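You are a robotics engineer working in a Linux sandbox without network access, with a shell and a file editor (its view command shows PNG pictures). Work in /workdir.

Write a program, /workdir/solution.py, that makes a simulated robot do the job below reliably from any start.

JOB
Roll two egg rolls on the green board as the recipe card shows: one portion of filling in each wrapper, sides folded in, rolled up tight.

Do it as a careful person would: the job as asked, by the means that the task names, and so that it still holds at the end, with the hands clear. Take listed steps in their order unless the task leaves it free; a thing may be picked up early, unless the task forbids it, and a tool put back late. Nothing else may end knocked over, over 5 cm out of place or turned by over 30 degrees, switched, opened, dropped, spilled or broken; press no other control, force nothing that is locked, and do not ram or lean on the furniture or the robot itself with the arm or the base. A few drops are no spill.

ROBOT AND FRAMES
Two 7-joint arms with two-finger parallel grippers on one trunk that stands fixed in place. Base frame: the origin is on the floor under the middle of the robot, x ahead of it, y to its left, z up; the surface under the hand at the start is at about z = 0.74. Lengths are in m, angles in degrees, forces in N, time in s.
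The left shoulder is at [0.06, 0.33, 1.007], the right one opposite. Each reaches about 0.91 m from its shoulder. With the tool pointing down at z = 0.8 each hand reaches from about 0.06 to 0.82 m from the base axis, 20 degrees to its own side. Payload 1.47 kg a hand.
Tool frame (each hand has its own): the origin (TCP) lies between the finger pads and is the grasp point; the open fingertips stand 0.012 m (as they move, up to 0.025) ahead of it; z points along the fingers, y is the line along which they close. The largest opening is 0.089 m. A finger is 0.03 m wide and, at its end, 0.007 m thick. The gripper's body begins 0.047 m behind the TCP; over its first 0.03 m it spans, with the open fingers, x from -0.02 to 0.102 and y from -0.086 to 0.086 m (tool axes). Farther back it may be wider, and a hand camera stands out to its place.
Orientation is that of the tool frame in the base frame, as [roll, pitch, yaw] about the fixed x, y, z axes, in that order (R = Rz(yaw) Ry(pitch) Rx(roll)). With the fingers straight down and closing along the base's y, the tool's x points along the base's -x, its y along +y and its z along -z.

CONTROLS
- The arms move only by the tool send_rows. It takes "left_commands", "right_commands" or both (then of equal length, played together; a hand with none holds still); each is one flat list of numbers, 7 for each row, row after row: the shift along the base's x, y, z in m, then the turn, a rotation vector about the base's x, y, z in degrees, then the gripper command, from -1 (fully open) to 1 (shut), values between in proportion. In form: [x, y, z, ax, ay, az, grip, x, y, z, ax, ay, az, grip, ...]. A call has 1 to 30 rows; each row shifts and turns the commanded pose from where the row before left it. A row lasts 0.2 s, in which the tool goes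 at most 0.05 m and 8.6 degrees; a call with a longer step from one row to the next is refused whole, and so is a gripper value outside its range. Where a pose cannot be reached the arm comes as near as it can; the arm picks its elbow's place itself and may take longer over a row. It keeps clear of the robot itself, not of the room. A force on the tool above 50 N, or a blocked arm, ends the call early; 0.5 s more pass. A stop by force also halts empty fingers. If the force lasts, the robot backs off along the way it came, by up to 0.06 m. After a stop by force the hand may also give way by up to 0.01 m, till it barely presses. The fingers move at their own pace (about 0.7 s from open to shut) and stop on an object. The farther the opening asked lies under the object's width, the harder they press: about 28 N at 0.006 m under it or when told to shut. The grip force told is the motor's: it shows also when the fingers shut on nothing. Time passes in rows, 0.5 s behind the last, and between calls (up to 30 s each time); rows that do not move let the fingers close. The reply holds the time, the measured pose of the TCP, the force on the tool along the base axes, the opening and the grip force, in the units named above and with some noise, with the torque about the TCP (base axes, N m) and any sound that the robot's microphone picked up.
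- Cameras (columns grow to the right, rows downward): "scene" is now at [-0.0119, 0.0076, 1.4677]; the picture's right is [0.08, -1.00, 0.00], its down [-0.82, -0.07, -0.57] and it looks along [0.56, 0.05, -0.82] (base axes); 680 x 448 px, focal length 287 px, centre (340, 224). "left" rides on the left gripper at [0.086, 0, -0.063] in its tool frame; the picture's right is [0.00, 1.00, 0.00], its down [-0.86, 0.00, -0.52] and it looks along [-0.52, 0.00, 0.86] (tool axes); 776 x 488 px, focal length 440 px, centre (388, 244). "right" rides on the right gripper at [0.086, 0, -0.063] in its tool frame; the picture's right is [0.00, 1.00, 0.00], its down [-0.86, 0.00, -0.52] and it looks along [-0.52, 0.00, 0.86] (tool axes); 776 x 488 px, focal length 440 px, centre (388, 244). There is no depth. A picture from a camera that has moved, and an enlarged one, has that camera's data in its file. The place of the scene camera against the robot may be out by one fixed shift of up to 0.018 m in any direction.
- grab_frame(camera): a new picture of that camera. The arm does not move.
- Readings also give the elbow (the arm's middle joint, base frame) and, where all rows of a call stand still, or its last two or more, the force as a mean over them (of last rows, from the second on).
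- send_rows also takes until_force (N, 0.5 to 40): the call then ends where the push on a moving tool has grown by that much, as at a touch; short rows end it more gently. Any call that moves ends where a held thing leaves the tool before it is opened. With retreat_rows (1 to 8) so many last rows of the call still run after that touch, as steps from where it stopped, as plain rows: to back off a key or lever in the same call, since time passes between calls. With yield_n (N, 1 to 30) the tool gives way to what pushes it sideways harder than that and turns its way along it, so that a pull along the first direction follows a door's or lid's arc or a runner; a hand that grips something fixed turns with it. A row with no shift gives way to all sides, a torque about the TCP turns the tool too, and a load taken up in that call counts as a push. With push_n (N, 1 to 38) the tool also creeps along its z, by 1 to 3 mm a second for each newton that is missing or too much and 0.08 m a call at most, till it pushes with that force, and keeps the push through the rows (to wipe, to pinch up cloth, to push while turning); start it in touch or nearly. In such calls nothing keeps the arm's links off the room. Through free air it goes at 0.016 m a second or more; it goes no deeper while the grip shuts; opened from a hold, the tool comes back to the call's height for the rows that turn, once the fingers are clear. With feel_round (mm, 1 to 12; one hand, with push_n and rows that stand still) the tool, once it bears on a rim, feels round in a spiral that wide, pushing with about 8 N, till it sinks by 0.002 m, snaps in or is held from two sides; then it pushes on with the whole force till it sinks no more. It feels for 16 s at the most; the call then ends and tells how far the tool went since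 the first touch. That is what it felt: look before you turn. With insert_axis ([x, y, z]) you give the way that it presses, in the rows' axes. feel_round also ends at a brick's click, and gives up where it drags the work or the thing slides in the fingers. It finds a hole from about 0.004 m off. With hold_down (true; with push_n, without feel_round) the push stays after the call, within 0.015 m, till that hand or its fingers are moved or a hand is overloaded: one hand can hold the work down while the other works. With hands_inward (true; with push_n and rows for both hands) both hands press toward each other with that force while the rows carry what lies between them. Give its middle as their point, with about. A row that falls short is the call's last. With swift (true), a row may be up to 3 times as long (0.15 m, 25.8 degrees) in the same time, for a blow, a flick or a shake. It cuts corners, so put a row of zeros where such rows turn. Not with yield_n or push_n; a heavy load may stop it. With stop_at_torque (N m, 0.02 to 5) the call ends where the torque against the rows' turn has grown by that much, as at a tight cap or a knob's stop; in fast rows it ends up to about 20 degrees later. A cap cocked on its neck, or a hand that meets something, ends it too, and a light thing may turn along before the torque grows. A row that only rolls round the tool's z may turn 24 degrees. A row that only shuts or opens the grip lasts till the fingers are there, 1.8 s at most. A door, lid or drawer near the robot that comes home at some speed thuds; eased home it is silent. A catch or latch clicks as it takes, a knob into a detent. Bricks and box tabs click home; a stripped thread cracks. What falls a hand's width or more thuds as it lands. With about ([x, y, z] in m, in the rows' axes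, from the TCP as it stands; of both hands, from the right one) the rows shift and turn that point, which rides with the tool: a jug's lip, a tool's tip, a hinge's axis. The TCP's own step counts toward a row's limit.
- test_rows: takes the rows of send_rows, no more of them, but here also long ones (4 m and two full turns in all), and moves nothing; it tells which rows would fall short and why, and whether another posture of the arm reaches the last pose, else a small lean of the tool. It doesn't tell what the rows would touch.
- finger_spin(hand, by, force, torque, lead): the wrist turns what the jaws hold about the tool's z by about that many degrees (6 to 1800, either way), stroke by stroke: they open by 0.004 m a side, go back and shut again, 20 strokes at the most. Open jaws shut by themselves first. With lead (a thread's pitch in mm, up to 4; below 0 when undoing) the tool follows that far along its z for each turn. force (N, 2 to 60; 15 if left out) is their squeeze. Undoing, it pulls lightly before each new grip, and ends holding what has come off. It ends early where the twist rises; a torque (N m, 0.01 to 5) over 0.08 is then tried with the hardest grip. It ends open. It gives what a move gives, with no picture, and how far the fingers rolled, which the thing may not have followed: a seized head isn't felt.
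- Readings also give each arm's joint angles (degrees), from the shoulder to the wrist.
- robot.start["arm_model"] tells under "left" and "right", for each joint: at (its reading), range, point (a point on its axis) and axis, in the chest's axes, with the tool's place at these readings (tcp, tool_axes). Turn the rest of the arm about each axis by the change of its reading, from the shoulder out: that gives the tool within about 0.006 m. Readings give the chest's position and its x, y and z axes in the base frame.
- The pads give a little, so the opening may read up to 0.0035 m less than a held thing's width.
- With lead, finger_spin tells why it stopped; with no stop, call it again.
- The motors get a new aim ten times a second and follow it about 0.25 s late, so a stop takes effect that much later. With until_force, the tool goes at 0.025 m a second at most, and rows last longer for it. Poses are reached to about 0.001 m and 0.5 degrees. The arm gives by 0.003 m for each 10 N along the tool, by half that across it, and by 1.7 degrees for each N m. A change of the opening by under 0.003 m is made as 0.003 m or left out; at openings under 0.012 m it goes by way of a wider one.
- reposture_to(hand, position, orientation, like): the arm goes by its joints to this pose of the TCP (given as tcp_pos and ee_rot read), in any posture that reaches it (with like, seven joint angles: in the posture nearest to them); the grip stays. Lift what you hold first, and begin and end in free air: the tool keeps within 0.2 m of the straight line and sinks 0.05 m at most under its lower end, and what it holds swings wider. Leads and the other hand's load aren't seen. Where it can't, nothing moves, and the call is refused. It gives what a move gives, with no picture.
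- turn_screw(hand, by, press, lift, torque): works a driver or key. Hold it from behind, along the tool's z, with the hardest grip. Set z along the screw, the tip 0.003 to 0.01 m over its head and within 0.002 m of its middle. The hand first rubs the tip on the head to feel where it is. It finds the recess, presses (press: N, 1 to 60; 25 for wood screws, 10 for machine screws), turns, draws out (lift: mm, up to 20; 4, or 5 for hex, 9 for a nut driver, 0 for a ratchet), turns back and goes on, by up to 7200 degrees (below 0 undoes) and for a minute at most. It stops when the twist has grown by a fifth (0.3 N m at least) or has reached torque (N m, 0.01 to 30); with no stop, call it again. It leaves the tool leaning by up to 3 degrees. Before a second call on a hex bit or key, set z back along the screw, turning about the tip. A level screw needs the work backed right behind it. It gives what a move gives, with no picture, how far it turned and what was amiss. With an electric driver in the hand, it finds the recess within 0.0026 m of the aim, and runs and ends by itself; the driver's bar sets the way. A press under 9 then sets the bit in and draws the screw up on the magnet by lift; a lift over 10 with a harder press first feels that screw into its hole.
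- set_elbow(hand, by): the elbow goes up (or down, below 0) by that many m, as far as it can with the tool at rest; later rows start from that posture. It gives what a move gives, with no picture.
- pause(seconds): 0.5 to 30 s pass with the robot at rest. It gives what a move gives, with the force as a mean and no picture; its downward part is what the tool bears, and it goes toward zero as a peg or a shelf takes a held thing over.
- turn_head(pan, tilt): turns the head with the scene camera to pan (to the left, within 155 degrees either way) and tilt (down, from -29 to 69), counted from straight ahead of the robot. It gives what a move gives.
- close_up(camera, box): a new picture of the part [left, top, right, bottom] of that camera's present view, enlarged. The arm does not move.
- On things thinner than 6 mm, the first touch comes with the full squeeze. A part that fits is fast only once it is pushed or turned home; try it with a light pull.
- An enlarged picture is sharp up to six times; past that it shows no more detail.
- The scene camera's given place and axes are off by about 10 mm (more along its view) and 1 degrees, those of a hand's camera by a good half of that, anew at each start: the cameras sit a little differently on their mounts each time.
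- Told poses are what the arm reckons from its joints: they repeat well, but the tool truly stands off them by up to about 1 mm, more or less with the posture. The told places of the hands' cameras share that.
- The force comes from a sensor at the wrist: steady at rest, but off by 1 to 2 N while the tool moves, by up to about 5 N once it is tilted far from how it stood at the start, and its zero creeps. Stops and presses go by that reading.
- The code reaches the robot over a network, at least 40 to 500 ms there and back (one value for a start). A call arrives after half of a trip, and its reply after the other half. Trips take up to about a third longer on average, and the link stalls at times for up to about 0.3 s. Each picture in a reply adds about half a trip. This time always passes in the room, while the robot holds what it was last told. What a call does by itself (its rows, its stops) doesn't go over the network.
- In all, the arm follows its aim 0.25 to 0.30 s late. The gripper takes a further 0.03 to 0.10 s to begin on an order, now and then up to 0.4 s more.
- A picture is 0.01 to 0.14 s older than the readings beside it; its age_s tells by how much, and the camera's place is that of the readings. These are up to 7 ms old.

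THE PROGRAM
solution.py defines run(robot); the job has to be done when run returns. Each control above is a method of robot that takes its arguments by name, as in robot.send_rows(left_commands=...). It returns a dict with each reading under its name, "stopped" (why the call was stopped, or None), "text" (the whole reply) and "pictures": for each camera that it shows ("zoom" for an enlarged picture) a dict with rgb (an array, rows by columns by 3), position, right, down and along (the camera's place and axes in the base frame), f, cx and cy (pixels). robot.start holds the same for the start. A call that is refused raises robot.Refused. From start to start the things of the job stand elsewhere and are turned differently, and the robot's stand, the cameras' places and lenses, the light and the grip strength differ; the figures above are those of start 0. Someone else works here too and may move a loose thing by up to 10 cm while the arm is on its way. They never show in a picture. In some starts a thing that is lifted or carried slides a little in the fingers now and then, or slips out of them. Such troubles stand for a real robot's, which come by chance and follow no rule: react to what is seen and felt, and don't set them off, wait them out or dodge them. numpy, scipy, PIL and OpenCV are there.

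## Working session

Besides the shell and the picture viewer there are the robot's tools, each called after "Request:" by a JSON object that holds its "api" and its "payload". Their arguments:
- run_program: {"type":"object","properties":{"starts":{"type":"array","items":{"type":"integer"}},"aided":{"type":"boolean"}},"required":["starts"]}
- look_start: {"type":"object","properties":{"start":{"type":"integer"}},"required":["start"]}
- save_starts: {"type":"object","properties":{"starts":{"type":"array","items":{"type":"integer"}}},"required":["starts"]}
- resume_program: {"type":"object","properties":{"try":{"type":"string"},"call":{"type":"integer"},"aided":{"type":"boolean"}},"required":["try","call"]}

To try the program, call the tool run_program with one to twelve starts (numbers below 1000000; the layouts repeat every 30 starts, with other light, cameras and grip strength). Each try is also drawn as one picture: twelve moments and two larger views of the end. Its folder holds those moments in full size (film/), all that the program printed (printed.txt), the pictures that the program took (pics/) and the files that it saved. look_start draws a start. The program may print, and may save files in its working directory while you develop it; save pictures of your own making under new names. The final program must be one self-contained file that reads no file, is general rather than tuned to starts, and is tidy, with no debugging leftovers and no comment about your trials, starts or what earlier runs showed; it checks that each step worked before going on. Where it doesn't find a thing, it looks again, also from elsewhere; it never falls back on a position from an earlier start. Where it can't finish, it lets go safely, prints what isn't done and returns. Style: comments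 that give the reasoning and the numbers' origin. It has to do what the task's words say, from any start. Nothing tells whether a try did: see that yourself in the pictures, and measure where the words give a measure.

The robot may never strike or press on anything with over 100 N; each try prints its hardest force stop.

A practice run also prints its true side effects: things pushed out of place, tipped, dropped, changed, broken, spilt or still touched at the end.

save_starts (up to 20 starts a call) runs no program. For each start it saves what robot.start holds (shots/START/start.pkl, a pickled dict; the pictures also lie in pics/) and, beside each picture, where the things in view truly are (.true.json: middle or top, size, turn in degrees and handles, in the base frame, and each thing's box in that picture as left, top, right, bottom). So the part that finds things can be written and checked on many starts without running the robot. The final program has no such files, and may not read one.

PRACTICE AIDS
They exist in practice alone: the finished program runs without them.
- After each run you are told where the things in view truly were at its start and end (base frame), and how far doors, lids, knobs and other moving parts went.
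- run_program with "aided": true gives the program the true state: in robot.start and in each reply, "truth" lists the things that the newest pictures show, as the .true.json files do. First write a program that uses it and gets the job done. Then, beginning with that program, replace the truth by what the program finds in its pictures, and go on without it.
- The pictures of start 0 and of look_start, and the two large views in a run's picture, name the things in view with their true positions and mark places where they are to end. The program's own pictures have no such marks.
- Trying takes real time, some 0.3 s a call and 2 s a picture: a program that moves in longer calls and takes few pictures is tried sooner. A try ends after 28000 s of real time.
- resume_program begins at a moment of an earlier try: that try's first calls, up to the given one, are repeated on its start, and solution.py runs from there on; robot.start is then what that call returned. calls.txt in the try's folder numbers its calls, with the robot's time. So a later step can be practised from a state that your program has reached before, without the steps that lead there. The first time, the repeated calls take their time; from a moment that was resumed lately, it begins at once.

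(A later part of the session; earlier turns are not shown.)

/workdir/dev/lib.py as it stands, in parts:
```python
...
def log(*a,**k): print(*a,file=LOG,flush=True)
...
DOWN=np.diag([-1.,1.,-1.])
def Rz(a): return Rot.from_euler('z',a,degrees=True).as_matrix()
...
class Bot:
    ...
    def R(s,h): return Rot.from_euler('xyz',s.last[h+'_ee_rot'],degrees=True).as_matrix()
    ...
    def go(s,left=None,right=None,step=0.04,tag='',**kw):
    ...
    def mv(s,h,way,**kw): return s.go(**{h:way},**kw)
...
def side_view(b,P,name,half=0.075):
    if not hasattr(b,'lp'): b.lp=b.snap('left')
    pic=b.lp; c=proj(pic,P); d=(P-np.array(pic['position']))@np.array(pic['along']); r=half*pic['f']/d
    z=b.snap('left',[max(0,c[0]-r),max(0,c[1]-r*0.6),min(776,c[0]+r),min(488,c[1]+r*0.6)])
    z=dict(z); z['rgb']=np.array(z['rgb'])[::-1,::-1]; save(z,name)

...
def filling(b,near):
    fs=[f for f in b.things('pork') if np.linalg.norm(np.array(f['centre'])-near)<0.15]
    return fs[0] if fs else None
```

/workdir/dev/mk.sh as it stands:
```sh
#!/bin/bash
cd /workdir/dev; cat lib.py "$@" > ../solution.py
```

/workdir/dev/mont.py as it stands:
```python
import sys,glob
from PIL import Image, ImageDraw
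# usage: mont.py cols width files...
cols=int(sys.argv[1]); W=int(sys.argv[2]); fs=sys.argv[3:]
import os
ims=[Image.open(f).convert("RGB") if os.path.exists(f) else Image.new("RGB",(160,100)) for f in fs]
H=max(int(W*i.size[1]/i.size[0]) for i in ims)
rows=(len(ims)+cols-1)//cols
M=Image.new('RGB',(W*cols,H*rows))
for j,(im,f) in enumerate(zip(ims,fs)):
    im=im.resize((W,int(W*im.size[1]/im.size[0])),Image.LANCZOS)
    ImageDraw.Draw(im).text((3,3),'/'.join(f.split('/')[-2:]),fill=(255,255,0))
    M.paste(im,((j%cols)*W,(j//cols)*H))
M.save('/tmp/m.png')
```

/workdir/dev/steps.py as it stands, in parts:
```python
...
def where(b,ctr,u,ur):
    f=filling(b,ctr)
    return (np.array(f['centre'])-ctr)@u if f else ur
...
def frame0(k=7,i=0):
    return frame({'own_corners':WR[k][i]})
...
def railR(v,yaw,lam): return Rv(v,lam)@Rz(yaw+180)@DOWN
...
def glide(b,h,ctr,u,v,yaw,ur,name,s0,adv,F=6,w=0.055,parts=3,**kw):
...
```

View /tmp/m.png

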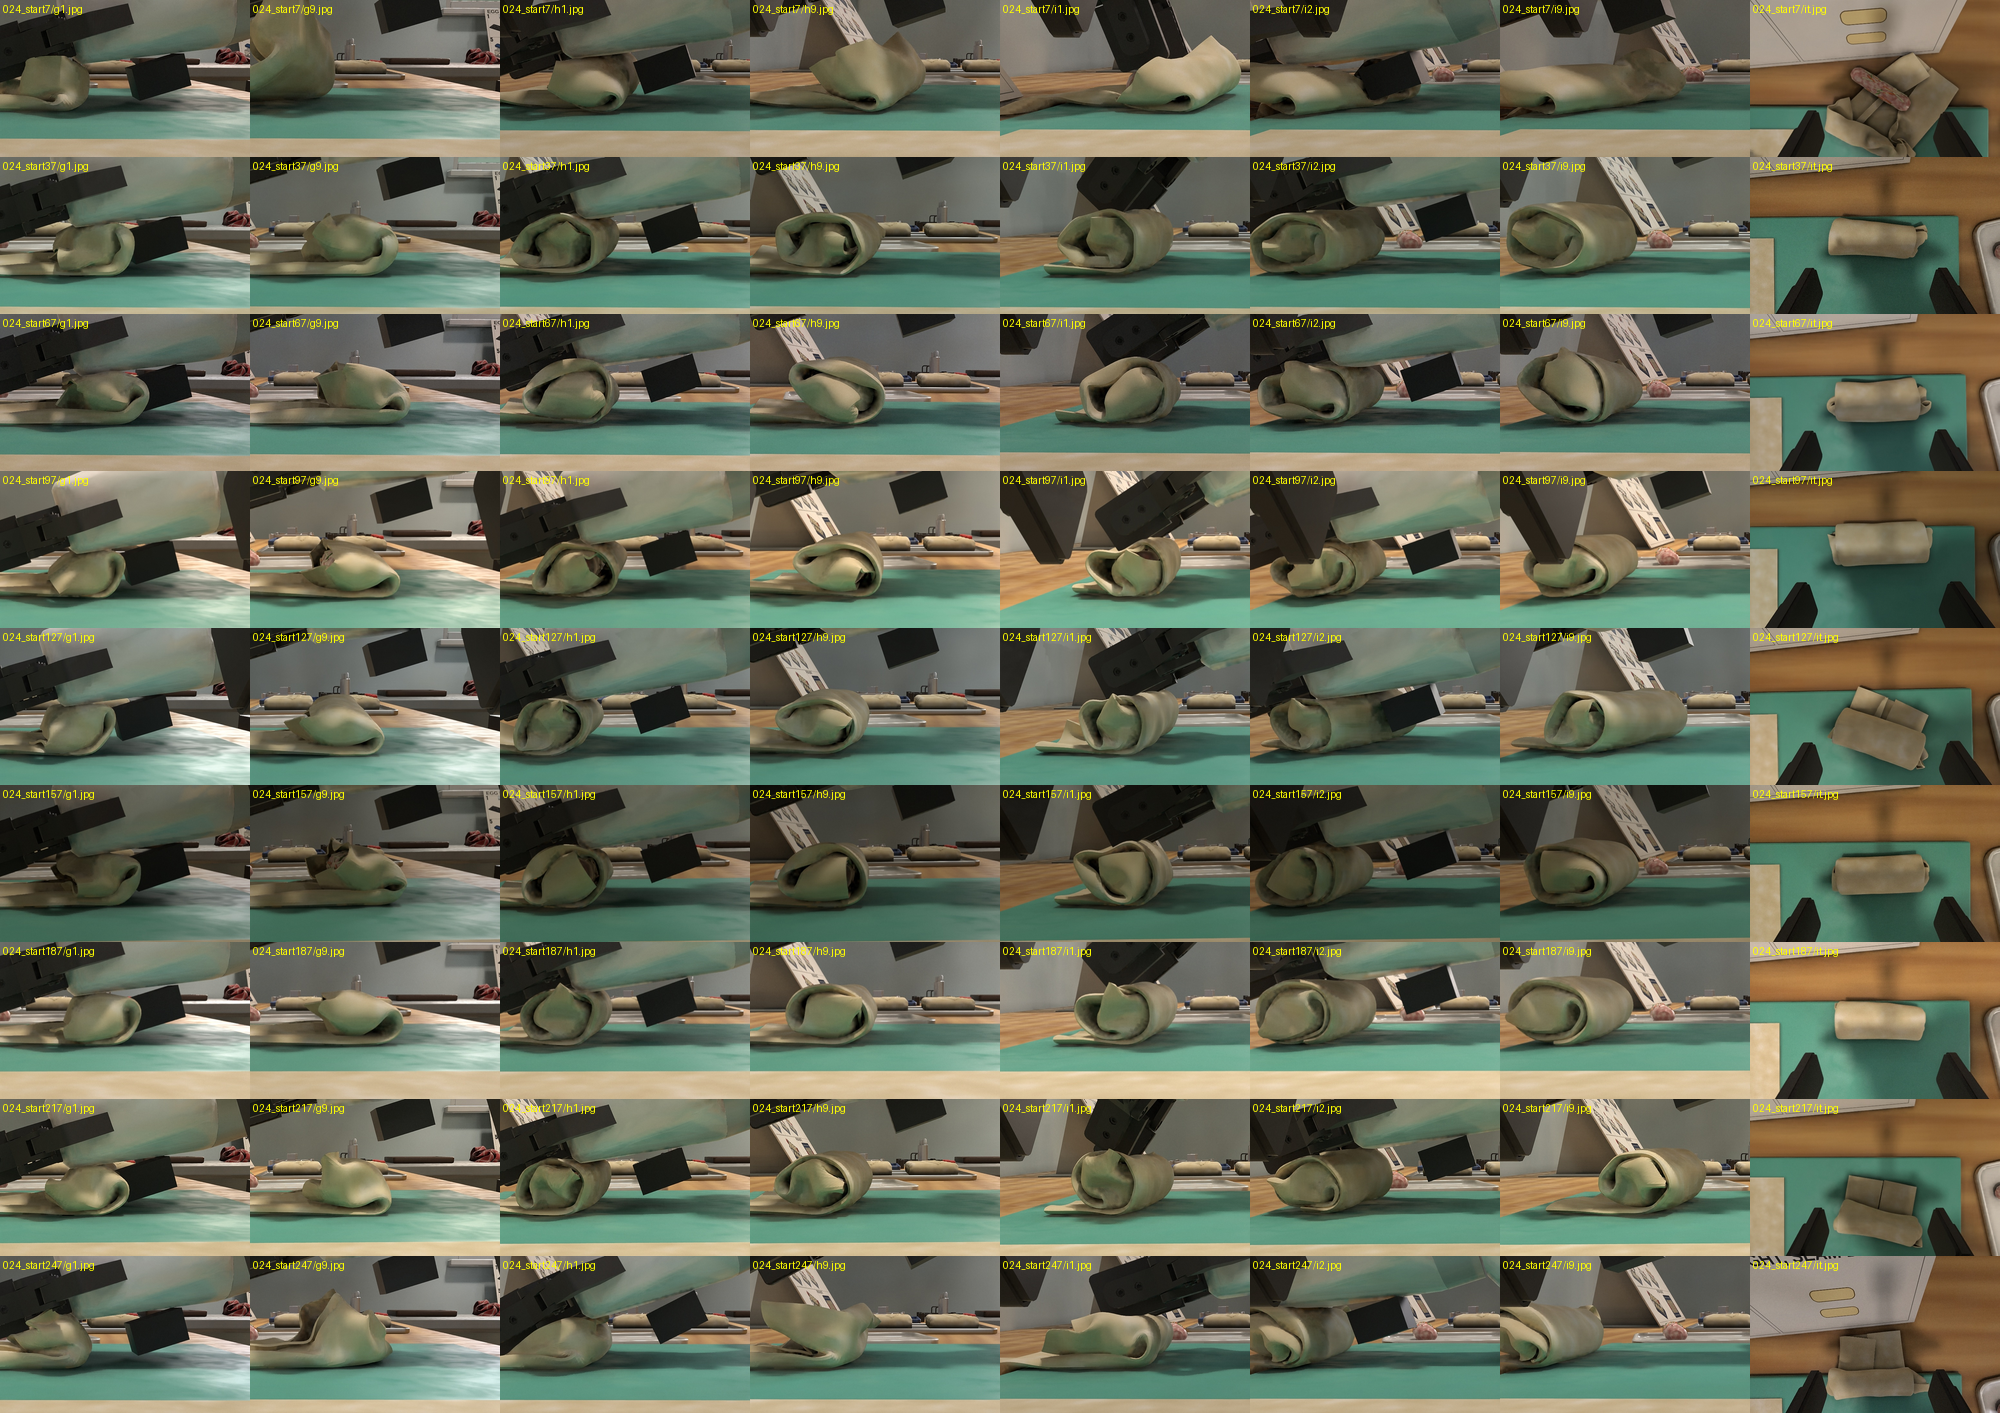

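```bash
cd /workdir/runs; fs=""; for s in 7 247 187 37; do for n in c0 g0 g1 gt; do fs="$fs 024_start$s/$n.jpg"; done; done; python3 ../dev/mont.py 4 450 $fs; for s in 7 247 187 37; do echo == $s; grep -A9 -m1 'over\]' 024_start$s/log.txt | cut -c1-190; done
```

```text
== 7
40 [over] t=83.9 real=7 r p=[0.3965, -0.015, 0.8048] rot=[178.7, -72.2, 0.0] F=[0.6, 0.4, 0.3] w=0.0644 g=0.1 T=[0.04, 0.13, 0.09]  
41 [touch] t=85.7 real=16 r p=[0.3967, -0.0138, 0.7977] rot=[178.9, -72.3, -0.1] F=[0.6, 0.5, 2.0] w=0.0648 g=0.6 T=[0.0, 0.09, 0.04] stopped in row 4 (right hand): the force on the tool cha
42 [press] t=87.2 real=18 r p=[0.3969, -0.0137, 0.797] rot=[179.0, -72.8, -0.4] F=[0.9, -1.2, 10.1] w=0.0648 g=0.6 T=[-0.05, 0.02, 0.03]  
   dz -0.0001
    square w [0.48, -0.018, 0.759] [[0.377, 0.007, 0.795], [0.384, -0.034, 0.803], [0.586, -0.019, 0.755], [0.577, -0.037, 0.756]] 0.803 0.51  
    pork fil [0.406, -0.014, 0.765]    -91.0 1
45 [roll] t=95.1 real=101 r p=[0.4978, -0.012, 0.783] rot=[-179.3, -70.9, -0.7] F=[-4.0, 0.7, 11.0] w=0.0648 g=1.0 T=[0.05, 0.6, 0.05]  
46 [roll] t=97.6 real=41 r p=[0.5255, -0.0125, 0.7841] rot=[-179.2, -73.1, -0.9] F=[-4.0, 1.4, 11.2] w=0.0648 g=0.7 T=[0.06, 0.59, 0.0]  
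    square w [0.547, -0.017, 0.758] [[0.512, 0.008, 0.783], [0.506, -0.044, 0.787], [0.644, -0.02, 0.749], [0.634, -0.037, 0.754]] 0.787 0.42  
    pork fil [0.486, -0.013, 0.767]    -90.0 76
== 247
40 [over] t=84.0 real=6 r p=[0.3961, -0.0178, 0.8052] rot=[-179.4, -72.4, -1.4] F=[-0.4, -0.3, 0.0] w=0.0596 g=0.0 T=[0.06, 0.01, 0.08]  
41 [touch] t=85.6 real=15 r p=[0.3966, -0.0176, 0.7982] rot=[-179.6, -72.5, -1.3] F=[-0.6, -0.3, 1.7] w=0.06 g=0.2 T=[0.06, 0.0, 0.07] stopped in row 4 (right hand): the force on the tool ch
42 [press] t=87.2 real=21 r p=[0.3981, -0.0172, 0.7969] rot=[-179.2, -73.3, -2.0] F=[-0.9, -3.1, 15.7] w=0.0604 g=1.3 T=[-0.15, -0.17, 0.0]  
   dz -0.0005
    square w [0.481, -0.016, 0.758] [[0.377, 0.003, 0.795], [0.397, -0.047, 0.782], [0.586, -0.006, 0.755], [0.579, -0.028, 0.757]] 0.795 0.5  
    pork fil [0.409, -0.018, 0.765]    -88.0 3
45 [roll] t=95.0 real=106 r p=[0.4981, -0.0144, 0.7832] rot=[-177.5, -70.1, -2.6] F=[-7.1, 0.0, 16.5] w=0.06 g=0.3 T=[0.29, 0.78, 0.14]  
46 [roll] t=97.5 real=34 r p=[0.5258, -0.014, 0.7845] rot=[-177.7, -72.4, -2.6] F=[-7.2, -0.2, 17.8] w=0.06 g=0.4 T=[0.3, 0.88, 0.15]  
    square w [0.541, -0.013, 0.759] [[0.496, 0.008, 0.78], [0.514, -0.043, 0.772], [0.638, -0.006, 0.753], [0.627, -0.027, 0.757]] 0.788 0.41  
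    pork fil [0.482, -0.013, 0.768]    -90.0 80
== 187
42 [over] t=77.0 real=5 r p=[0.399, -0.0158, 0.8053] rot=[179.7, -72.1, -0.8] F=[3.7, -1.0, 1.0] w=0.0648 g=0.0 T=[0.06, 0.32, 0.14]  
43 [touch] t=78.5 real=16 r p=[0.3993, -0.015, 0.7977] rot=[179.6, -72.2, -0.7] F=[3.7, -0.8, 2.7] w=0.0648 g=0.4 T=[0.03, 0.25, 0.07] stopped in row 4 (right hand): the force on the tool ch
44 [press] t=79.7 real=15 r p=[0.3994, -0.0152, 0.7972] rot=[-179.8, -72.5, -1.2] F=[4.2, -1.2, 8.1] w=0.0648 g=0.4 T=[0.03, 0.18, 0.12]  
   dz 0.0001
    square w [0.481, -0.015, 0.759] [[0.381, 0.001, 0.798], [0.383, -0.029, 0.798], [0.586, -0.013, 0.755], [0.585, -0.018, 0.757]] 0.798 0.52  
    pork fil [0.409, -0.015, 0.765]    -92.0 1
47 [roll] t=86.7 real=93 r p=[0.5042, -0.0139, 0.7876] rot=[-178.5, -70.9, -2.0] F=[4.0, -1.5, 10.4] w=0.0648 g=0.0 T=[0.12, 0.83, 0.16]  
48 [roll] t=88.9 real=32 r p=[0.5312, -0.0142, 0.7856] rot=[-178.7, -73.1, -1.9] F=[4.2, -0.6, 8.7] w=0.0648 g=0.0 T=[0.04, 0.86, 0.1]  
    square w [0.499, -0.014, 0.759] [[0.494, 0.017, 0.76], [0.472, -0.043, 0.767], [0.589, -0.014, 0.755], [0.588, -0.016, 0.757]] 0.783 0.37  
    pork fil [0.459, -0.014, 0.77]    -90.0 152
== 37
40 [over] t=83.1 real=6 r p=[0.3971, -0.0166, 0.8043] rot=[179.6, -72.2, -0.4] F=[0.1, 0.4, 1.0] w=0.0647 g=0.0 T=[-0.02, 0.14, -0.07]  
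41 [touch] t=84.7 real=14 r p=[0.397, -0.0161, 0.7967] rot=[179.4, -72.2, -0.2] F=[0.0, 0.2, 2.3] w=0.0647 g=0.1 T=[-0.03, 0.05, -0.07] stopped in row 4 (right hand): the force on the tool c
42 [press] t=86.2 real=18 r p=[0.3984, -0.016, 0.7959] rot=[179.8, -72.6, -0.9] F=[-0.1, -1.6, 11.3] w=0.0651 g=0.6 T=[-0.14, -0.09, -0.09]  
   dz -0.0012
    square w [0.482, -0.015, 0.759] [[0.382, 0.004, 0.799], [0.387, -0.036, 0.802], [0.586, -0.008, 0.755], [0.586, -0.016, 0.757]] 0.802 0.51  
    pork fil [0.408, -0.016, 0.765]    -89.0 2
45 [roll] t=93.8 real=95 r p=[0.5027, -0.0149, 0.7872] rot=[-178.6, -70.9, -2.0] F=[0.8, -0.5, 12.0] w=0.0647 g=0.1 T=[0.17, 0.68, -0.03]  
46 [roll] t=96.2 real=38 r p=[0.5294, -0.0153, 0.7832] rot=[-178.2, -72.7, -2.4] F=[0.0, 0.4, 10.7] w=0.0647 g=0.1 T=[-0.01, 0.68, -0.06]  
    square w [0.501, -0.015, 0.759] [[0.494, 0.012, 0.762], [0.493, -0.058, 0.764], [0.588, -0.009, 0.755], [0.586, -0.016, 0.757]] 0.783 0.36  
    pork fil [0.461, -0.018, 0.769]    -93.0 179
```

View /tmp/m.png

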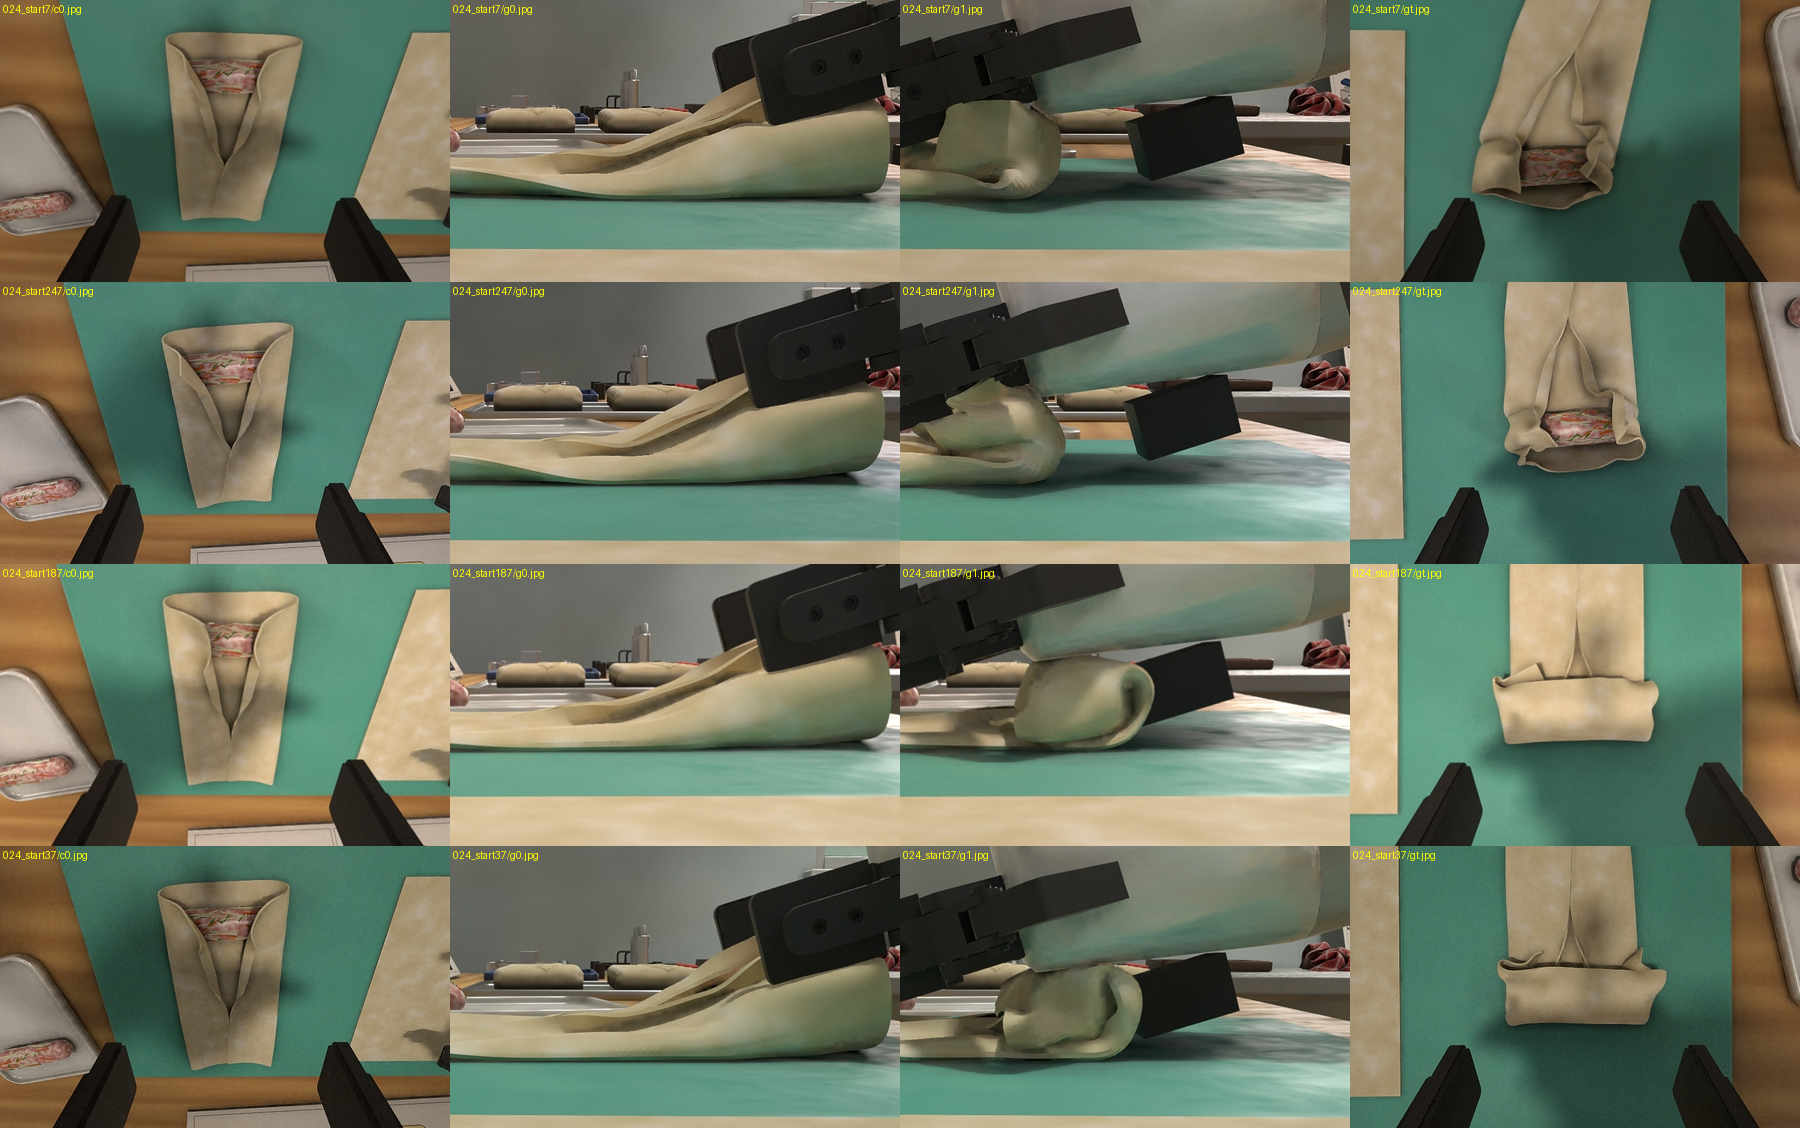

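```bash
cd /workdir/dev; sed -n 34,42p ../runs/024_start7/calls.txt; cat > e19.py <<'EOF'
def run(robot):
    b=Bot(robot); h='right'; ctr,u,v,yaw=frame0()
    side_view(b,ctr+Z*0.02,'a'); f=filling(b,ctr); ctr=ctr+v*((np.array(f['centre'])-ctr)@v)
    uf=where(b,ctr,u,0)
    glide(b,h,ctr,u,v,yaw,uf-0.002,'g',0.002,0.068,F=9,w=.065,zc=0.026,zc1=0.031,r=0.014,parts=8)
EOF
./mk.sh steps.py e19.py
```

```text
34 70.3 s send_rows
35 71.5 s send_rows
36 73.1 s send_rows
37 73.4 s grab_frame
38 80.5 s send_rows
39 82.2 s send_rows
40 83.9 s send_rows
41 85.7 s send_rows
42 87.2 s send_rows
```

Request:
{"api": "resume_program", "payload": {"try": "024_start7", "call": 39, "aided": true}}

```text
start 7: the program ran to its end; ended at 111 s after 24 calls; force stops 0; side effects: none; picture: runs/025_start7/film.png
truly, at the start (base frame, m): square wrapper middle [0.482, 0.239, 0.753], its own corners [[0.375, 0.348, 0.753], [0.373, 0.133, 0.753], [0.588, 0.13, 0.753], [0.59, 0.345, 0.753]], 100% lying open; square wrapper middle [0.479, -0.011, 0.753], its own corners [[0.373, 0.098, 0.753], [0.371, -0.117, 0.753], [0.586, -0.12, 0.753], [0.588, 0.095, 0.753]], 100% lying open; pork filling portion middle [0.499, -0.268, 0.756], turned -78.0 degrees; pork filling portion middle [0.568, -0.253, 0.756], turned -78.0 degrees; square filling dish middle [0.534, -0.261, 0.746], turned -78.0 degrees; green rolling board middle [0.481, 0.114, 0.746], turned -91.0 degrees; mini egg roll middle [0.51, -0.51, 0.757], turned 0.0 degrees; mini egg roll middle [0.39, -0.51, 0.757], turned 0.0 degrees; mini egg roll middle [0.51, -0.562, 0.757], turned 0.0 degrees; recipe card middle [0.783, 0.137, 0.873], turned -86.0 degrees; mini egg roll middle [0.39, -0.562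, 0.757], turned 0.0 degrees; small baking sheet middle [0.45, -0.588, 0.745], turned -90.0 degrees; mini egg roll middle [0.51, -0.614, 0.757], turned 0.0 degrees; mini egg roll middle [0.39, -0.614, 0.757], turned 0.0 degrees
truly, at the end (base frame, m): square wrapper middle [0.482, 0.239, 0.753], its own corners [[0.375, 0.348, 0.753], [0.373, 0.133, 0.753], [0.588, 0.13, 0.753], [0.59, 0.345, 0.753]], 100% lying open; square wrapper middle [0.496, -0.018, 0.76], its own corners [[0.496, 0.023, 0.766], [0.468, -0.053, 0.76], [0.588, -0.021, 0.755], [0.577, -0.038, 0.756]], 38% lying open; pork filling portion middle [0.568, -0.253, 0.756], turned -78.0 degrees; green rolling board middle [0.481, 0.114, 0.746], turned -91.0 degrees; square filling dish middle [0.534, -0.261, 0.746], turned -78.0 degrees; recipe card middle [0.783, 0.137, 0.873], turned -86.0 degrees
```

```bash
cd /workdir/runs/025_start7; python3 ../../dev/mont.py 5 380 g0.jpg g1.jpg g2.jpg g3.jpg g4.jpg g5.jpg g6.jpg g7.jpg g8.jpg g9.jpg; grep -v square log.txt | cut -c1-150
```

```text
3 [over] t=85.0 real=5 r p=[0.3965, -0.0144, 0.8057] rot=[178.7, -72.2, 0.0] F=[0.4, 0.8, 0.3] w=0.0644 g=0.1 T=[0.01, 0.14, 0.03]  
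4 [touch] t=86.7 real=11 r p=[0.3962, -0.0139, 0.7977] rot=[178.9, -72.3, -0.1] F=[0.5, 0.6, 2.0] w=0.0644 g=0.6 T=[0.0, 0.07, 0.03] stopped in row 4 
5 [press] t=88.2 real=13 r p=[0.3968, -0.0139, 0.7971] rot=[179.3, -72.7, -0.6] F=[1.1, 0.3, 9.6] w=0.0648 g=0.6 T=[0.0, -0.02, 0.05]  
   dz 0.0
    pork fil [0.406, -0.014, 0.765]    -90.0 1
7 [roll] t=90.4 real=17 r p=[0.4101, -0.0143, 0.7954] rot=[-179.6, -72.0, -1.2] F=[0.6, -0.8, 7.9] w=0.0648 g=0.7 T=[-0.08, 0.15, 0.03]  
    pork fil [0.413, -0.014, 0.766]    -90.0 23
9 [roll] t=92.8 real=22 r p=[0.4262, -0.0132, 0.7931] rot=[-179.1, -71.8, -1.5] F=[-0.9, 1.1, 7.0] w=0.0648 g=0.8 T=[0.02, 0.15, 0.07]  
    pork fil [0.418, -0.014, 0.766]    -91.0 39
11 [roll] t=95.2 real=23 r p=[0.444, -0.0143, 0.7891] rot=[179.6, -71.7, -0.2] F=[-0.1, 1.4, 4.3] w=0.0648 g=0.5 T=[-0.01, 0.24, 0.02]  
    pork fil [0.422, -0.014, 0.767]    -90.0 49
13 [roll] t=97.6 real=21 r p=[0.4627, -0.0148, 0.7838] rot=[178.1, -71.9, 0.7] F=[-1.0, 0.8, 7.4] w=0.0648 g=0.2 T=[-0.21, 0.36, 0.01]  
    pork fil [0.425, -0.014, 0.767]    -87.0 65
15 [roll] t=99.8 real=20 r p=[0.4757, -0.0135, 0.7852] rot=[-179.3, -71.7, -1.1] F=[-1.7, 1.3, 11.5] w=0.0648 g=0.0 T=[-0.25, 0.63, 0.01]  
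    pork fil [0.431, -0.014, 0.768]    -86.0 85
17 [roll] t=102.2 real=25 r p=[0.4921, -0.0137, 0.7874] rot=[-178.1, -71.6, -2.4] F=[-2.7, 1.7, 13.1] w=0.0644 g=0.1 T=[0.11, 0.82, 0.04]  
    pork fil [0.438, -0.014, 0.77]    -84.0 110
19 [roll] t=104.6 real=21 r p=[0.5135, -0.0162, 0.7878] rot=[-179.6, -72.2, -1.6] F=[1.5, 3.6, 7.8] w=0.0644 g=0.1 T=[0.05, 0.56, -0.15]  
    pork fil [0.449, -0.016, 0.771]    -87.0 142
21 [roll] t=107.0 real=18 r p=[0.5286, -0.0159, 0.7866] rot=[178.3, -74.0, 0.7] F=[0.3, 3.1, 9.5] w=0.0644 g=0.0 T=[0.08, 0.76, -0.14]  
    pork fil [0.457, -0.017, 0.77]    -88.0 164
23 [up] t=110.5 real=21 r p=[0.5276, -0.0181, 0.8313] rot=[177.9, -74.9, 1.1] F=[0.8, 0.7, 0.4] w=0.0644 g=0.1 T=[0.01, 0.16, 0.04]  
    pork fil [0.458, -0.016, 0.772]    -89.0 168
```

View /tmp/m.png

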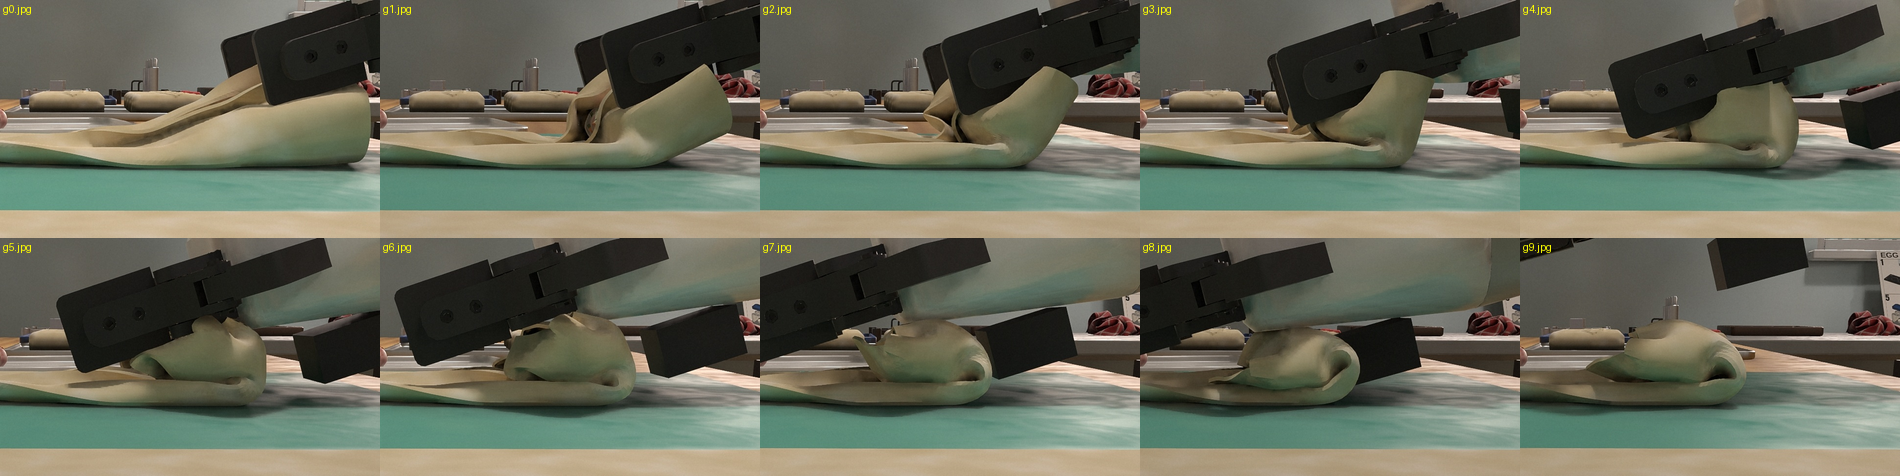

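```bash
cd /workdir; python3 -c "
import pickle,numpy as np
s=pickle.load(open('shots/7/start.pkl','rb'))
print([k for k in s])
import json
for h in ('left','right'):
    m=s['arm_model'][h]; print(h, json.dumps(m)[:1500])
print(s['chest position'],s['chest axes'])
"; ls shots
```

```text
['stopped', 'text', 'time', 'left_tcp_pos', 'left_ee_rot', 'left_contact_force', 'left_torque', 'left_width', 'left_grasp_force', 'left_joint angles', 'left_elbow', 'right_tcp_pos', 'right_ee_rot', 'right_contact_force', 'right_torque', 'right_width', 'right_grasp_force', 'right_joint angles', 'right_elbow', 'chest position', 'chest axes', 'head pan, tilt', 'pictures', 'arm_model']
left {"at": [39.25, -15.92, -14.61, 121.87, -4.07, 73.56, -153.47], "range": [[-175.0, 175.0], [-116.0, 118.0], [-175.0, 175.0], [-3.0, 181.0], [-175.0, 175.0], [-95.0, 178.0], [-175.0, 175.0]], "point": [[0.06, 0.33, 0.0], [0.06, 0.33, 0.0], [-0.0022, 0.3808, 0.2818], [0.044, 0.3602, 0.2957], [0.3605, 0.2097, 0.2731], [0.3605, 0.2097, 0.2731], [0.4286, 0.1759, 0.1762]], "axis": [[0.0, 0.0, -1.0], [0.6326, 0.7744, 0.0], [0.2124, -0.1735, -0.9616], [0.4243, 0.9029, -0.0692], [-0.8597, 0.4257, 0.2824], [0.4434, 0.8963, -0.0012], [-0.0001, 0.0013, 1.0]], "slides": [false, false, false, false, false, false, false], "tcp": [0.4286, 0.1757, 0.0264], "tool_axes": [[-1.0, -0.0036, -0.0001], [-0.0035, 1.0, -0.0013], [0.0001, -0.0013, -1.0]]}
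right {"at": [89.61, -33.73, -65.25, 116.07, -30.72, 81.0, -146.11], "range": [[-175.0, 175.0], [-116.0, 118.0], [-175.0, 175.0], [-3.0, 181.0], [-175.0, 175.0], [-95.0, 178.0], [-175.0, 175.0]], "point": [[0.06, -0.33, 0.0], [0.06, -0.33, 0.0], [0.0589, -0.4927, 0.2437], [0.1067, -0.4747, 0.2559], [0.4181, -0.3129, 0.2681], [0.4181, -0.3129, 0.2681], [0.4812, -0.2705, 0.171]], "axis": [[0.0, 0.0, 1.0], [-1.0, 0.0067, 0.0], [-0.0037, -0.5553, 0.8316], [-0.4136, 0.758, 0.5043], [0.8195, 0.5513, -0.1566], [-0.5582, 0.8297, -0.0003], [0.0, -0.0003, -1.0]], "slides": [false, false, false, false, false, false, false], "tcp": [0.4812, -0.2706, 0.0213], "tool_axes": [[-1.0, -0.0007, 0.0], [-0.0007, 1.0, -0.0003], [0.0, -0.0003, -1.0]]}
[0.0, 0.0001, 1.007] [[1.0, 0.0004, 0.0], [-0.0004, 1.0, 0.0], [0.0, 0.0, 1.0]]
0
1
10
11
12
127
13
14
157
187
2
217
247
3
37
4
5
6
67
7
8
9
97
```

```bash
cd /workdir/dev; cat > kin.py <<'EOF'
import numpy as np,pickle
from scipy.spatial.transform import Rotation as Rot
from scipy.optimize import least_squares
S=pickle.load(open('/workdir/shots/7/start.pkl','rb')); AM=S['arm_model']; CH=np.array([0,0,1.007])
def fk(h,q):
    m=AM[h]; R=np.eye(3); t=np.zeros(3); P=[]
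    for i in range(7):
        p=np.array(m['point'][i]); a=np.array(m['axis'][i]); a=a/np.linalg.norm(a)
        P.append(R@p+t+CH)
        Ri=Rot.from_rotvec(a*np.radians(q[i]-m['at'][i])).as_matrix()
        t=t+R@(p-Ri@p); R=R@Ri
    return np.array(P),R@np.array(m['tcp'])+t+CH,R@np.array(m['tool_axes']).T
def ik(h,p,R,q0,q2=None):
    lo,hi=np.array(AM[h]['range']).T
    def f(q):
        P,t,Rt=fk(h,q); r=list((t-p)*100)+list(Rot.from_matrix(Rt@R.T).as_rotvec()*20)
        return r+list((q-q0)*1e-4)
    s=least_squares(f,np.clip(q0,lo+1,hi-1),bounds=(lo,hi)); return s.x,np.linalg.norm(s.fun[:6])
EOF
cat > e20.py <<'EOF'
def run(robot):
    b=Bot(robot); u=np.array([1.,0,0]); v=np.array([0,1.,0])
    b.go(left={'p':[0.35,0.45,1.0]},right={'p':[0.35,-0.45,1.0]})
    for h,sg in(('left',1),('right',-1)):
        for x,y in((0.45,0.0),(0.52,0.3),(0.4,0.2),(0.3,0.18),(0.3,0.0),(0.3,-0.1)):
            y*=sg
            b.mv(h,[{'p':[x+0.06,y,0.88],'R':DOWN},{'R':Rz(sg*90)@DOWN},{'R':Rz(sg*179)@DOWN}],tag='turn')
            log('J',h,x,y,0,b.last[h+'_joint angles'])
            for lam in(-45,-72,-82):
                r=b.mv(h,{'p':[x,y,0.87],'R':railR(v,0,lam)},tag='rail'); log('J',h,x,y,lam,r[h+'_joint angles'])
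            r=b.mv(h,{'p':[x+0.13,y,0.87]},tag='rail'); log('J',h,x+0.13,y,lam,r[h+'_joint angles'])
            b.mv(h,[{'p':[x+0.1,y,0.88],'R':Rz(sg*179)@DOWN},{'R':Rz(sg*90)@DOWN},{'R':DOWN}],tag='back')
        b.mv(h,{'p':[0.35,0.45*sg,1.0]})
EOF
./mk.sh steps.py e20.py
```

```text
(no output)
```

Request:
{"api": "run_program", "payload": {"starts": [3], "aided": true}}

```text
start 3: the program ran to its end; ended at 269 s after 87 calls; force stops 0; side effects: none; picture: runs/026_start3/film.png
truly, at the start (base frame, m): square wrapper middle [0.618, 0.304, 0.753], its own corners [[0.522, 0.422, 0.753], [0.5, 0.208, 0.753], [0.714, 0.186, 0.753], [0.736, 0.4, 0.753]], 100% lying open; square wrapper middle [0.593, 0.055, 0.753], its own corners [[0.497, 0.173, 0.753], [0.475, -0.041, 0.753], [0.689, -0.063, 0.753], [0.711, 0.151, 0.753]], 100% lying open; pork filling portion middle [0.544, -0.243, 0.756], turned -59.0 degrees; pork filling portion middle [0.604, -0.207, 0.756], turned -59.0 degrees; green rolling board middle [0.605, 0.179, 0.746], turned -96.0 degrees; square filling dish middle [0.574, -0.225, 0.746], turned -59.0 degrees; mini egg roll middle [0.54, -0.46, 0.757], turned 0.0 degrees
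truly, at the end (base frame, m): square wrapper middle [0.618, 0.304, 0.753], its own corners [[0.522, 0.422, 0.753], [0.5, 0.208, 0.753], [0.714, 0.186, 0.753], [0.736, 0.4, 0.753]], 100% lying open; square wrapper middle [0.593, 0.055, 0.753], its own corners [[0.497, 0.173, 0.753], [0.475, -0.041, 0.753], [0.689, -0.063, 0.753], [0.711, 0.151, 0.753]], 100% lying open; pork filling portion middle [0.544, -0.243, 0.756], turned -59.0 degrees; pork filling portion middle [0.604, -0.207, 0.756], turned -59.0 degrees; mini egg roll middle [0.54, -0.46, 0.757], turned 0.0 degrees; mini egg roll middle [0.54, -0.512, 0.757], turned 0.0 degrees; mini egg roll middle [0.54, -0.564, 0.757], turned 0.0 degrees; mini egg roll middle [0.54, -0.616, 0.757], turned 0.0 degrees; small baking sheet middle [0.6, -0.538, 0.745], turned -90.0 degrees; mini egg roll middle [0.66, -0.46, 0.757], turned 0.0 degrees; mini egg roll middle [0.66, -0.512, 0.757], turned 0.0 degrees; square filling dish middle [0.574, -0.225, 0.746], turned -59.0 degrees; mini egg roll middle [0.66, -0.564, 0.757], turned 0.0 degrees; rack leg middle [0.53, -0.75, 0.783], turned -90.0 degrees; mini egg roll middle [0.66, -0.616, 0.757], turned 0.0 degrees; rack leg middle [0.53, -0.79, 0.783], turned -90.0 degrees
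```

```bash
cd /workdir/dev; cat > /tmp/a.py <<'EOF'
import sys; sys.path.insert(0,'/workdir/dev')
from kin import *
import re
for l in open('/workdir/runs/026_start3/log.txt'):
    if l.startswith('J'):
        a=l.split(' ',5); h=a[1]; q=np.array(eval(a[5])); P,t,R=fk(h,q)
        if a[4] in('0','-45'): continue
        print(h[0],'%.2f'%float(a[2]),a[3],a[4],q.round(0).astype(int),'tcp',t.round(3),'j6-tcp',(P[5]-t).round(3),'elbow z %.2f'%P[3][2],'lean %.0f'%np.degrees(np.arccos(-R[2,2])))
EOF
python3 /tmp/a.py; grep -c short ../runs/026_start3/log.txt; grep -E 'stopped|short' ../runs/026_start3/log.txt | cut -c1-250 | head; python3 mont.py 1 1400 ../runs/026_start3/film.png
```

```text
l 0.45 0.0 -72 [137  78 -81 147 -20  -9 109] tcp [ 0.45  -0.001  0.869] j6-tcp [-0.227  0.072  0.1  ] elbow z 1.06 lean 72
l 0.45 0.0 -82 [ 106   27  -44  139 -106   58  166] tcp [0.449 0.001 0.87 ] j6-tcp [-0.234  0.019  0.107] elbow z 1.25 lean 82
l 0.58 0.0 -82 [  88   40  -46  121 -118   44  170] tcp [ 0.581 -0.001  0.87 ] j6-tcp [-0.234  0.013  0.108] elbow z 1.21 lean 82
l 0.52 0.3 -72 [-122  -48  130  161    4  -81   38] tcp [0.519 0.298 0.871] j6-tcp [-0.253  0.047  0.02 ] elbow z 1.18 lean 72
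l 0.52 0.3 -82 [-127  -60  136  156   17  -93   43] tcp [0.52  0.301 0.87 ] j6-tcp [-0.252  0.051 -0.021] elbow z 1.12 lean 82
l 0.65 0.3 -82 [-133  -62  133  133   10  -76   40] tcp [0.65  0.3   0.869] j6-tcp [-0.252  0.05  -0.023] elbow z 1.11 lean 82
l 0.40 0.2 -72 [ -67 -116   75  168  -60  -83  135] tcp [0.4   0.199 0.87 ] j6-tcp [-0.161  0.053  0.195] elbow z 0.89 lean 52
l 0.40 0.2 -82 [ -67 -116   75  167  -60  -83  135] tcp [0.4   0.199 0.87 ] j6-tcp [-0.161  0.053  0.195] elbow z 0.89 lean 52
l 0.53 0.2 -82 [-88 -94  80 146 -53 -69 120] tcp [0.53 0.2  0.87] j6-tcp [-0.17   0.064  0.184] elbow z 1.00 lean 52
l 0.30 0.18 -72 [ -35  -81   59  170 -100  -50  145] tcp [0.305 0.179 0.871] j6-tcp [-0.115  0.043  0.227] elbow z 1.08 lean 41
l 0.30 0.18 -82 [ -35  -81   59  170 -100  -50  145] tcp [0.305 0.179 0.871] j6-tcp [-0.115  0.043  0.227] elbow z 1.08 lean 41
l 0.43 0.18 -82 [-64 -62  73 156 -79 -44 118] tcp [0.43  0.18  0.869] j6-tcp [-0.134  0.067  0.21 ] elbow z 1.16 lean 41
l 0.30 0.0 -72 [ -59  -81   75  122 -104  -74  175] tcp [ 0.329 -0.     0.875] j6-tcp [-0.03   0.005  0.256] elbow z 1.07 lean 24
l 0.30 0.0 -82 [ -59  -81   75  122 -104  -74  175] tcp [ 0.329 -0.     0.875] j6-tcp [-0.03   0.005  0.256] elbow z 1.07 lean 24
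l 0.43 0.0 -82 [ -78  -78   81  107 -101  -72  171] tcp [ 0.43 -0.    0.87] j6-tcp [-0.03   0.01   0.256] elbow z 1.08 lean 24
l 0.30 -0.1 -72 [-76 -94  68  94 -88 -95 176] tcp [ 0.338 -0.099  0.877] j6-tcp [-0.001 -0.003  0.258] elbow z 1.01 lean 17
l 0.30 -0.1 -82 [-74 -97  65  98 -86 -95 175] tcp [ 0.335 -0.097  0.876] j6-tcp [-0.016  0.001  0.258] elbow z 0.99 lean 21
l 0.43 -0.1 -82 [-88 -88  74  82 -91 -86 176] tcp [ 0.423 -0.1    0.871] j6-tcp [-0.015  0.     0.258] elbow z 1.03 lean 20
r 0.45 -0.0 -72 [137  79 -82 146 -26  -9 115] tcp [0.45  0.    0.869] j6-tcp [-0.225 -0.069  0.106] elbow z 1.06 lean 72
r 0.45 -0.0 -82 [ 105   26  -44  138 -106   58  165] tcp [0.45  0.002 0.871] j6-tcp [-0.234 -0.02   0.107] elbow z 1.25 lean 82
r 0.58 -0.0 -82 [  87   39  -44  121 -119   45  169] tcp [ 0.58 -0.    0.87] j6-tcp [-0.234 -0.014  0.108] elbow z 1.21 lean 82
r 0.52 -0.3 -72 [-37  46  46 159   8 -88 -30] tcp [ 0.521 -0.299  0.87 ] j6-tcp [-0.255  0.039  0.015] elbow z 1.19 lean 72
r 0.52 -0.3 -82 [ 53  59 -44 156  16 -93  43] tcp [ 0.52  -0.3    0.871] j6-tcp [-0.252 -0.053 -0.02 ] elbow z 1.12 lean 82
r 0.65 -0.3 -82 [ 47  62 -47 133  10 -76  41] tcp [ 0.65  -0.3    0.869] j6-tcp [-0.252 -0.05  -0.023] elbow z 1.11 lean 82
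r 0.40 -0.2 -72 [-112   20  148  176 -134   62  156] tcp [ 0.4   -0.199  0.87 ] j6-tcp [-0.213 -0.032  0.143] elbow z 1.30 lean 72
r 0.40 -0.2 -82 [-101    7  148  176 -131   78  170] tcp [ 0.4  -0.2   0.87] j6-tcp [-0.234 -0.012  0.11 ] elbow z 1.30 lean 82
r 0.53 -0.2 -82 [-129  -10  157  155 -150   66  175] tcp [ 0.53  -0.199  0.87 ] j6-tcp [-0.233 -0.005  0.11 ] elbow z 1.29 lean 82
r 0.30 -0.18 -72 [-118   52  158  181  -79   45  102] tcp [ 0.305 -0.18   0.87 ] j6-tcp [-0.152 -0.074  0.195] elbow z 1.23 lean 42
r 0.30 -0.18 -82 [-118   52  158  181  -79   45  102] tcp [ 0.305 -0.18   0.87 ] j6-tcp [-0.152 -0.074  0.196] elbow z 1.23 lean 42
r 0.43 -0.18 -82 [-112   22  134  159 -102   28  111] tcp [ 0.43 -0.18  0.87] j6-tcp [-0.144 -0.07   0.203] elbow z 1.29 lean 42
r 0.30 -0.0 -72 [-56  -9 141 149 -85  66 154] tcp [0.3  0.   0.87] j6-tcp [-0.213 -0.034  0.142] elbow z 1.29 lean 72
r 0.30 -0.0 -82 [-58 -18 146 147 -84  73 161] tcp [0.3   0.001 0.87 ] j6-tcp [-0.234 -0.025  0.106] elbow z 1.27 lean 82
r 0.43 -0.0 -82 [ -71  -25  136  140 -103   59  164] tcp [0.43 0.   0.87] j6-tcp [-0.234 -0.019  0.108] elbow z 1.26 lean 82
r 0.30 0.1 -72 [-38 -38 118 131 -63  46 140] tcp [0.3   0.102 0.87 ] j6-tcp [-0.216 -0.049  0.133] elbow z 1.22 lean 72
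r 0.30 0.1 -82 [-49 -36 135 128 -74  62 151] tcp [0.3  0.1  0.87] j6-tcp [-0.235 -0.037  0.099] elbow z 1.22 lean 82
r 0.43 0.1 -82 [-64 -43 129 122 -86  48 154] tcp [0.43 0.1  0.87] j6-tcp [-0.235 -0.033  0.102] elbow z 1.20 lean 82
0
```

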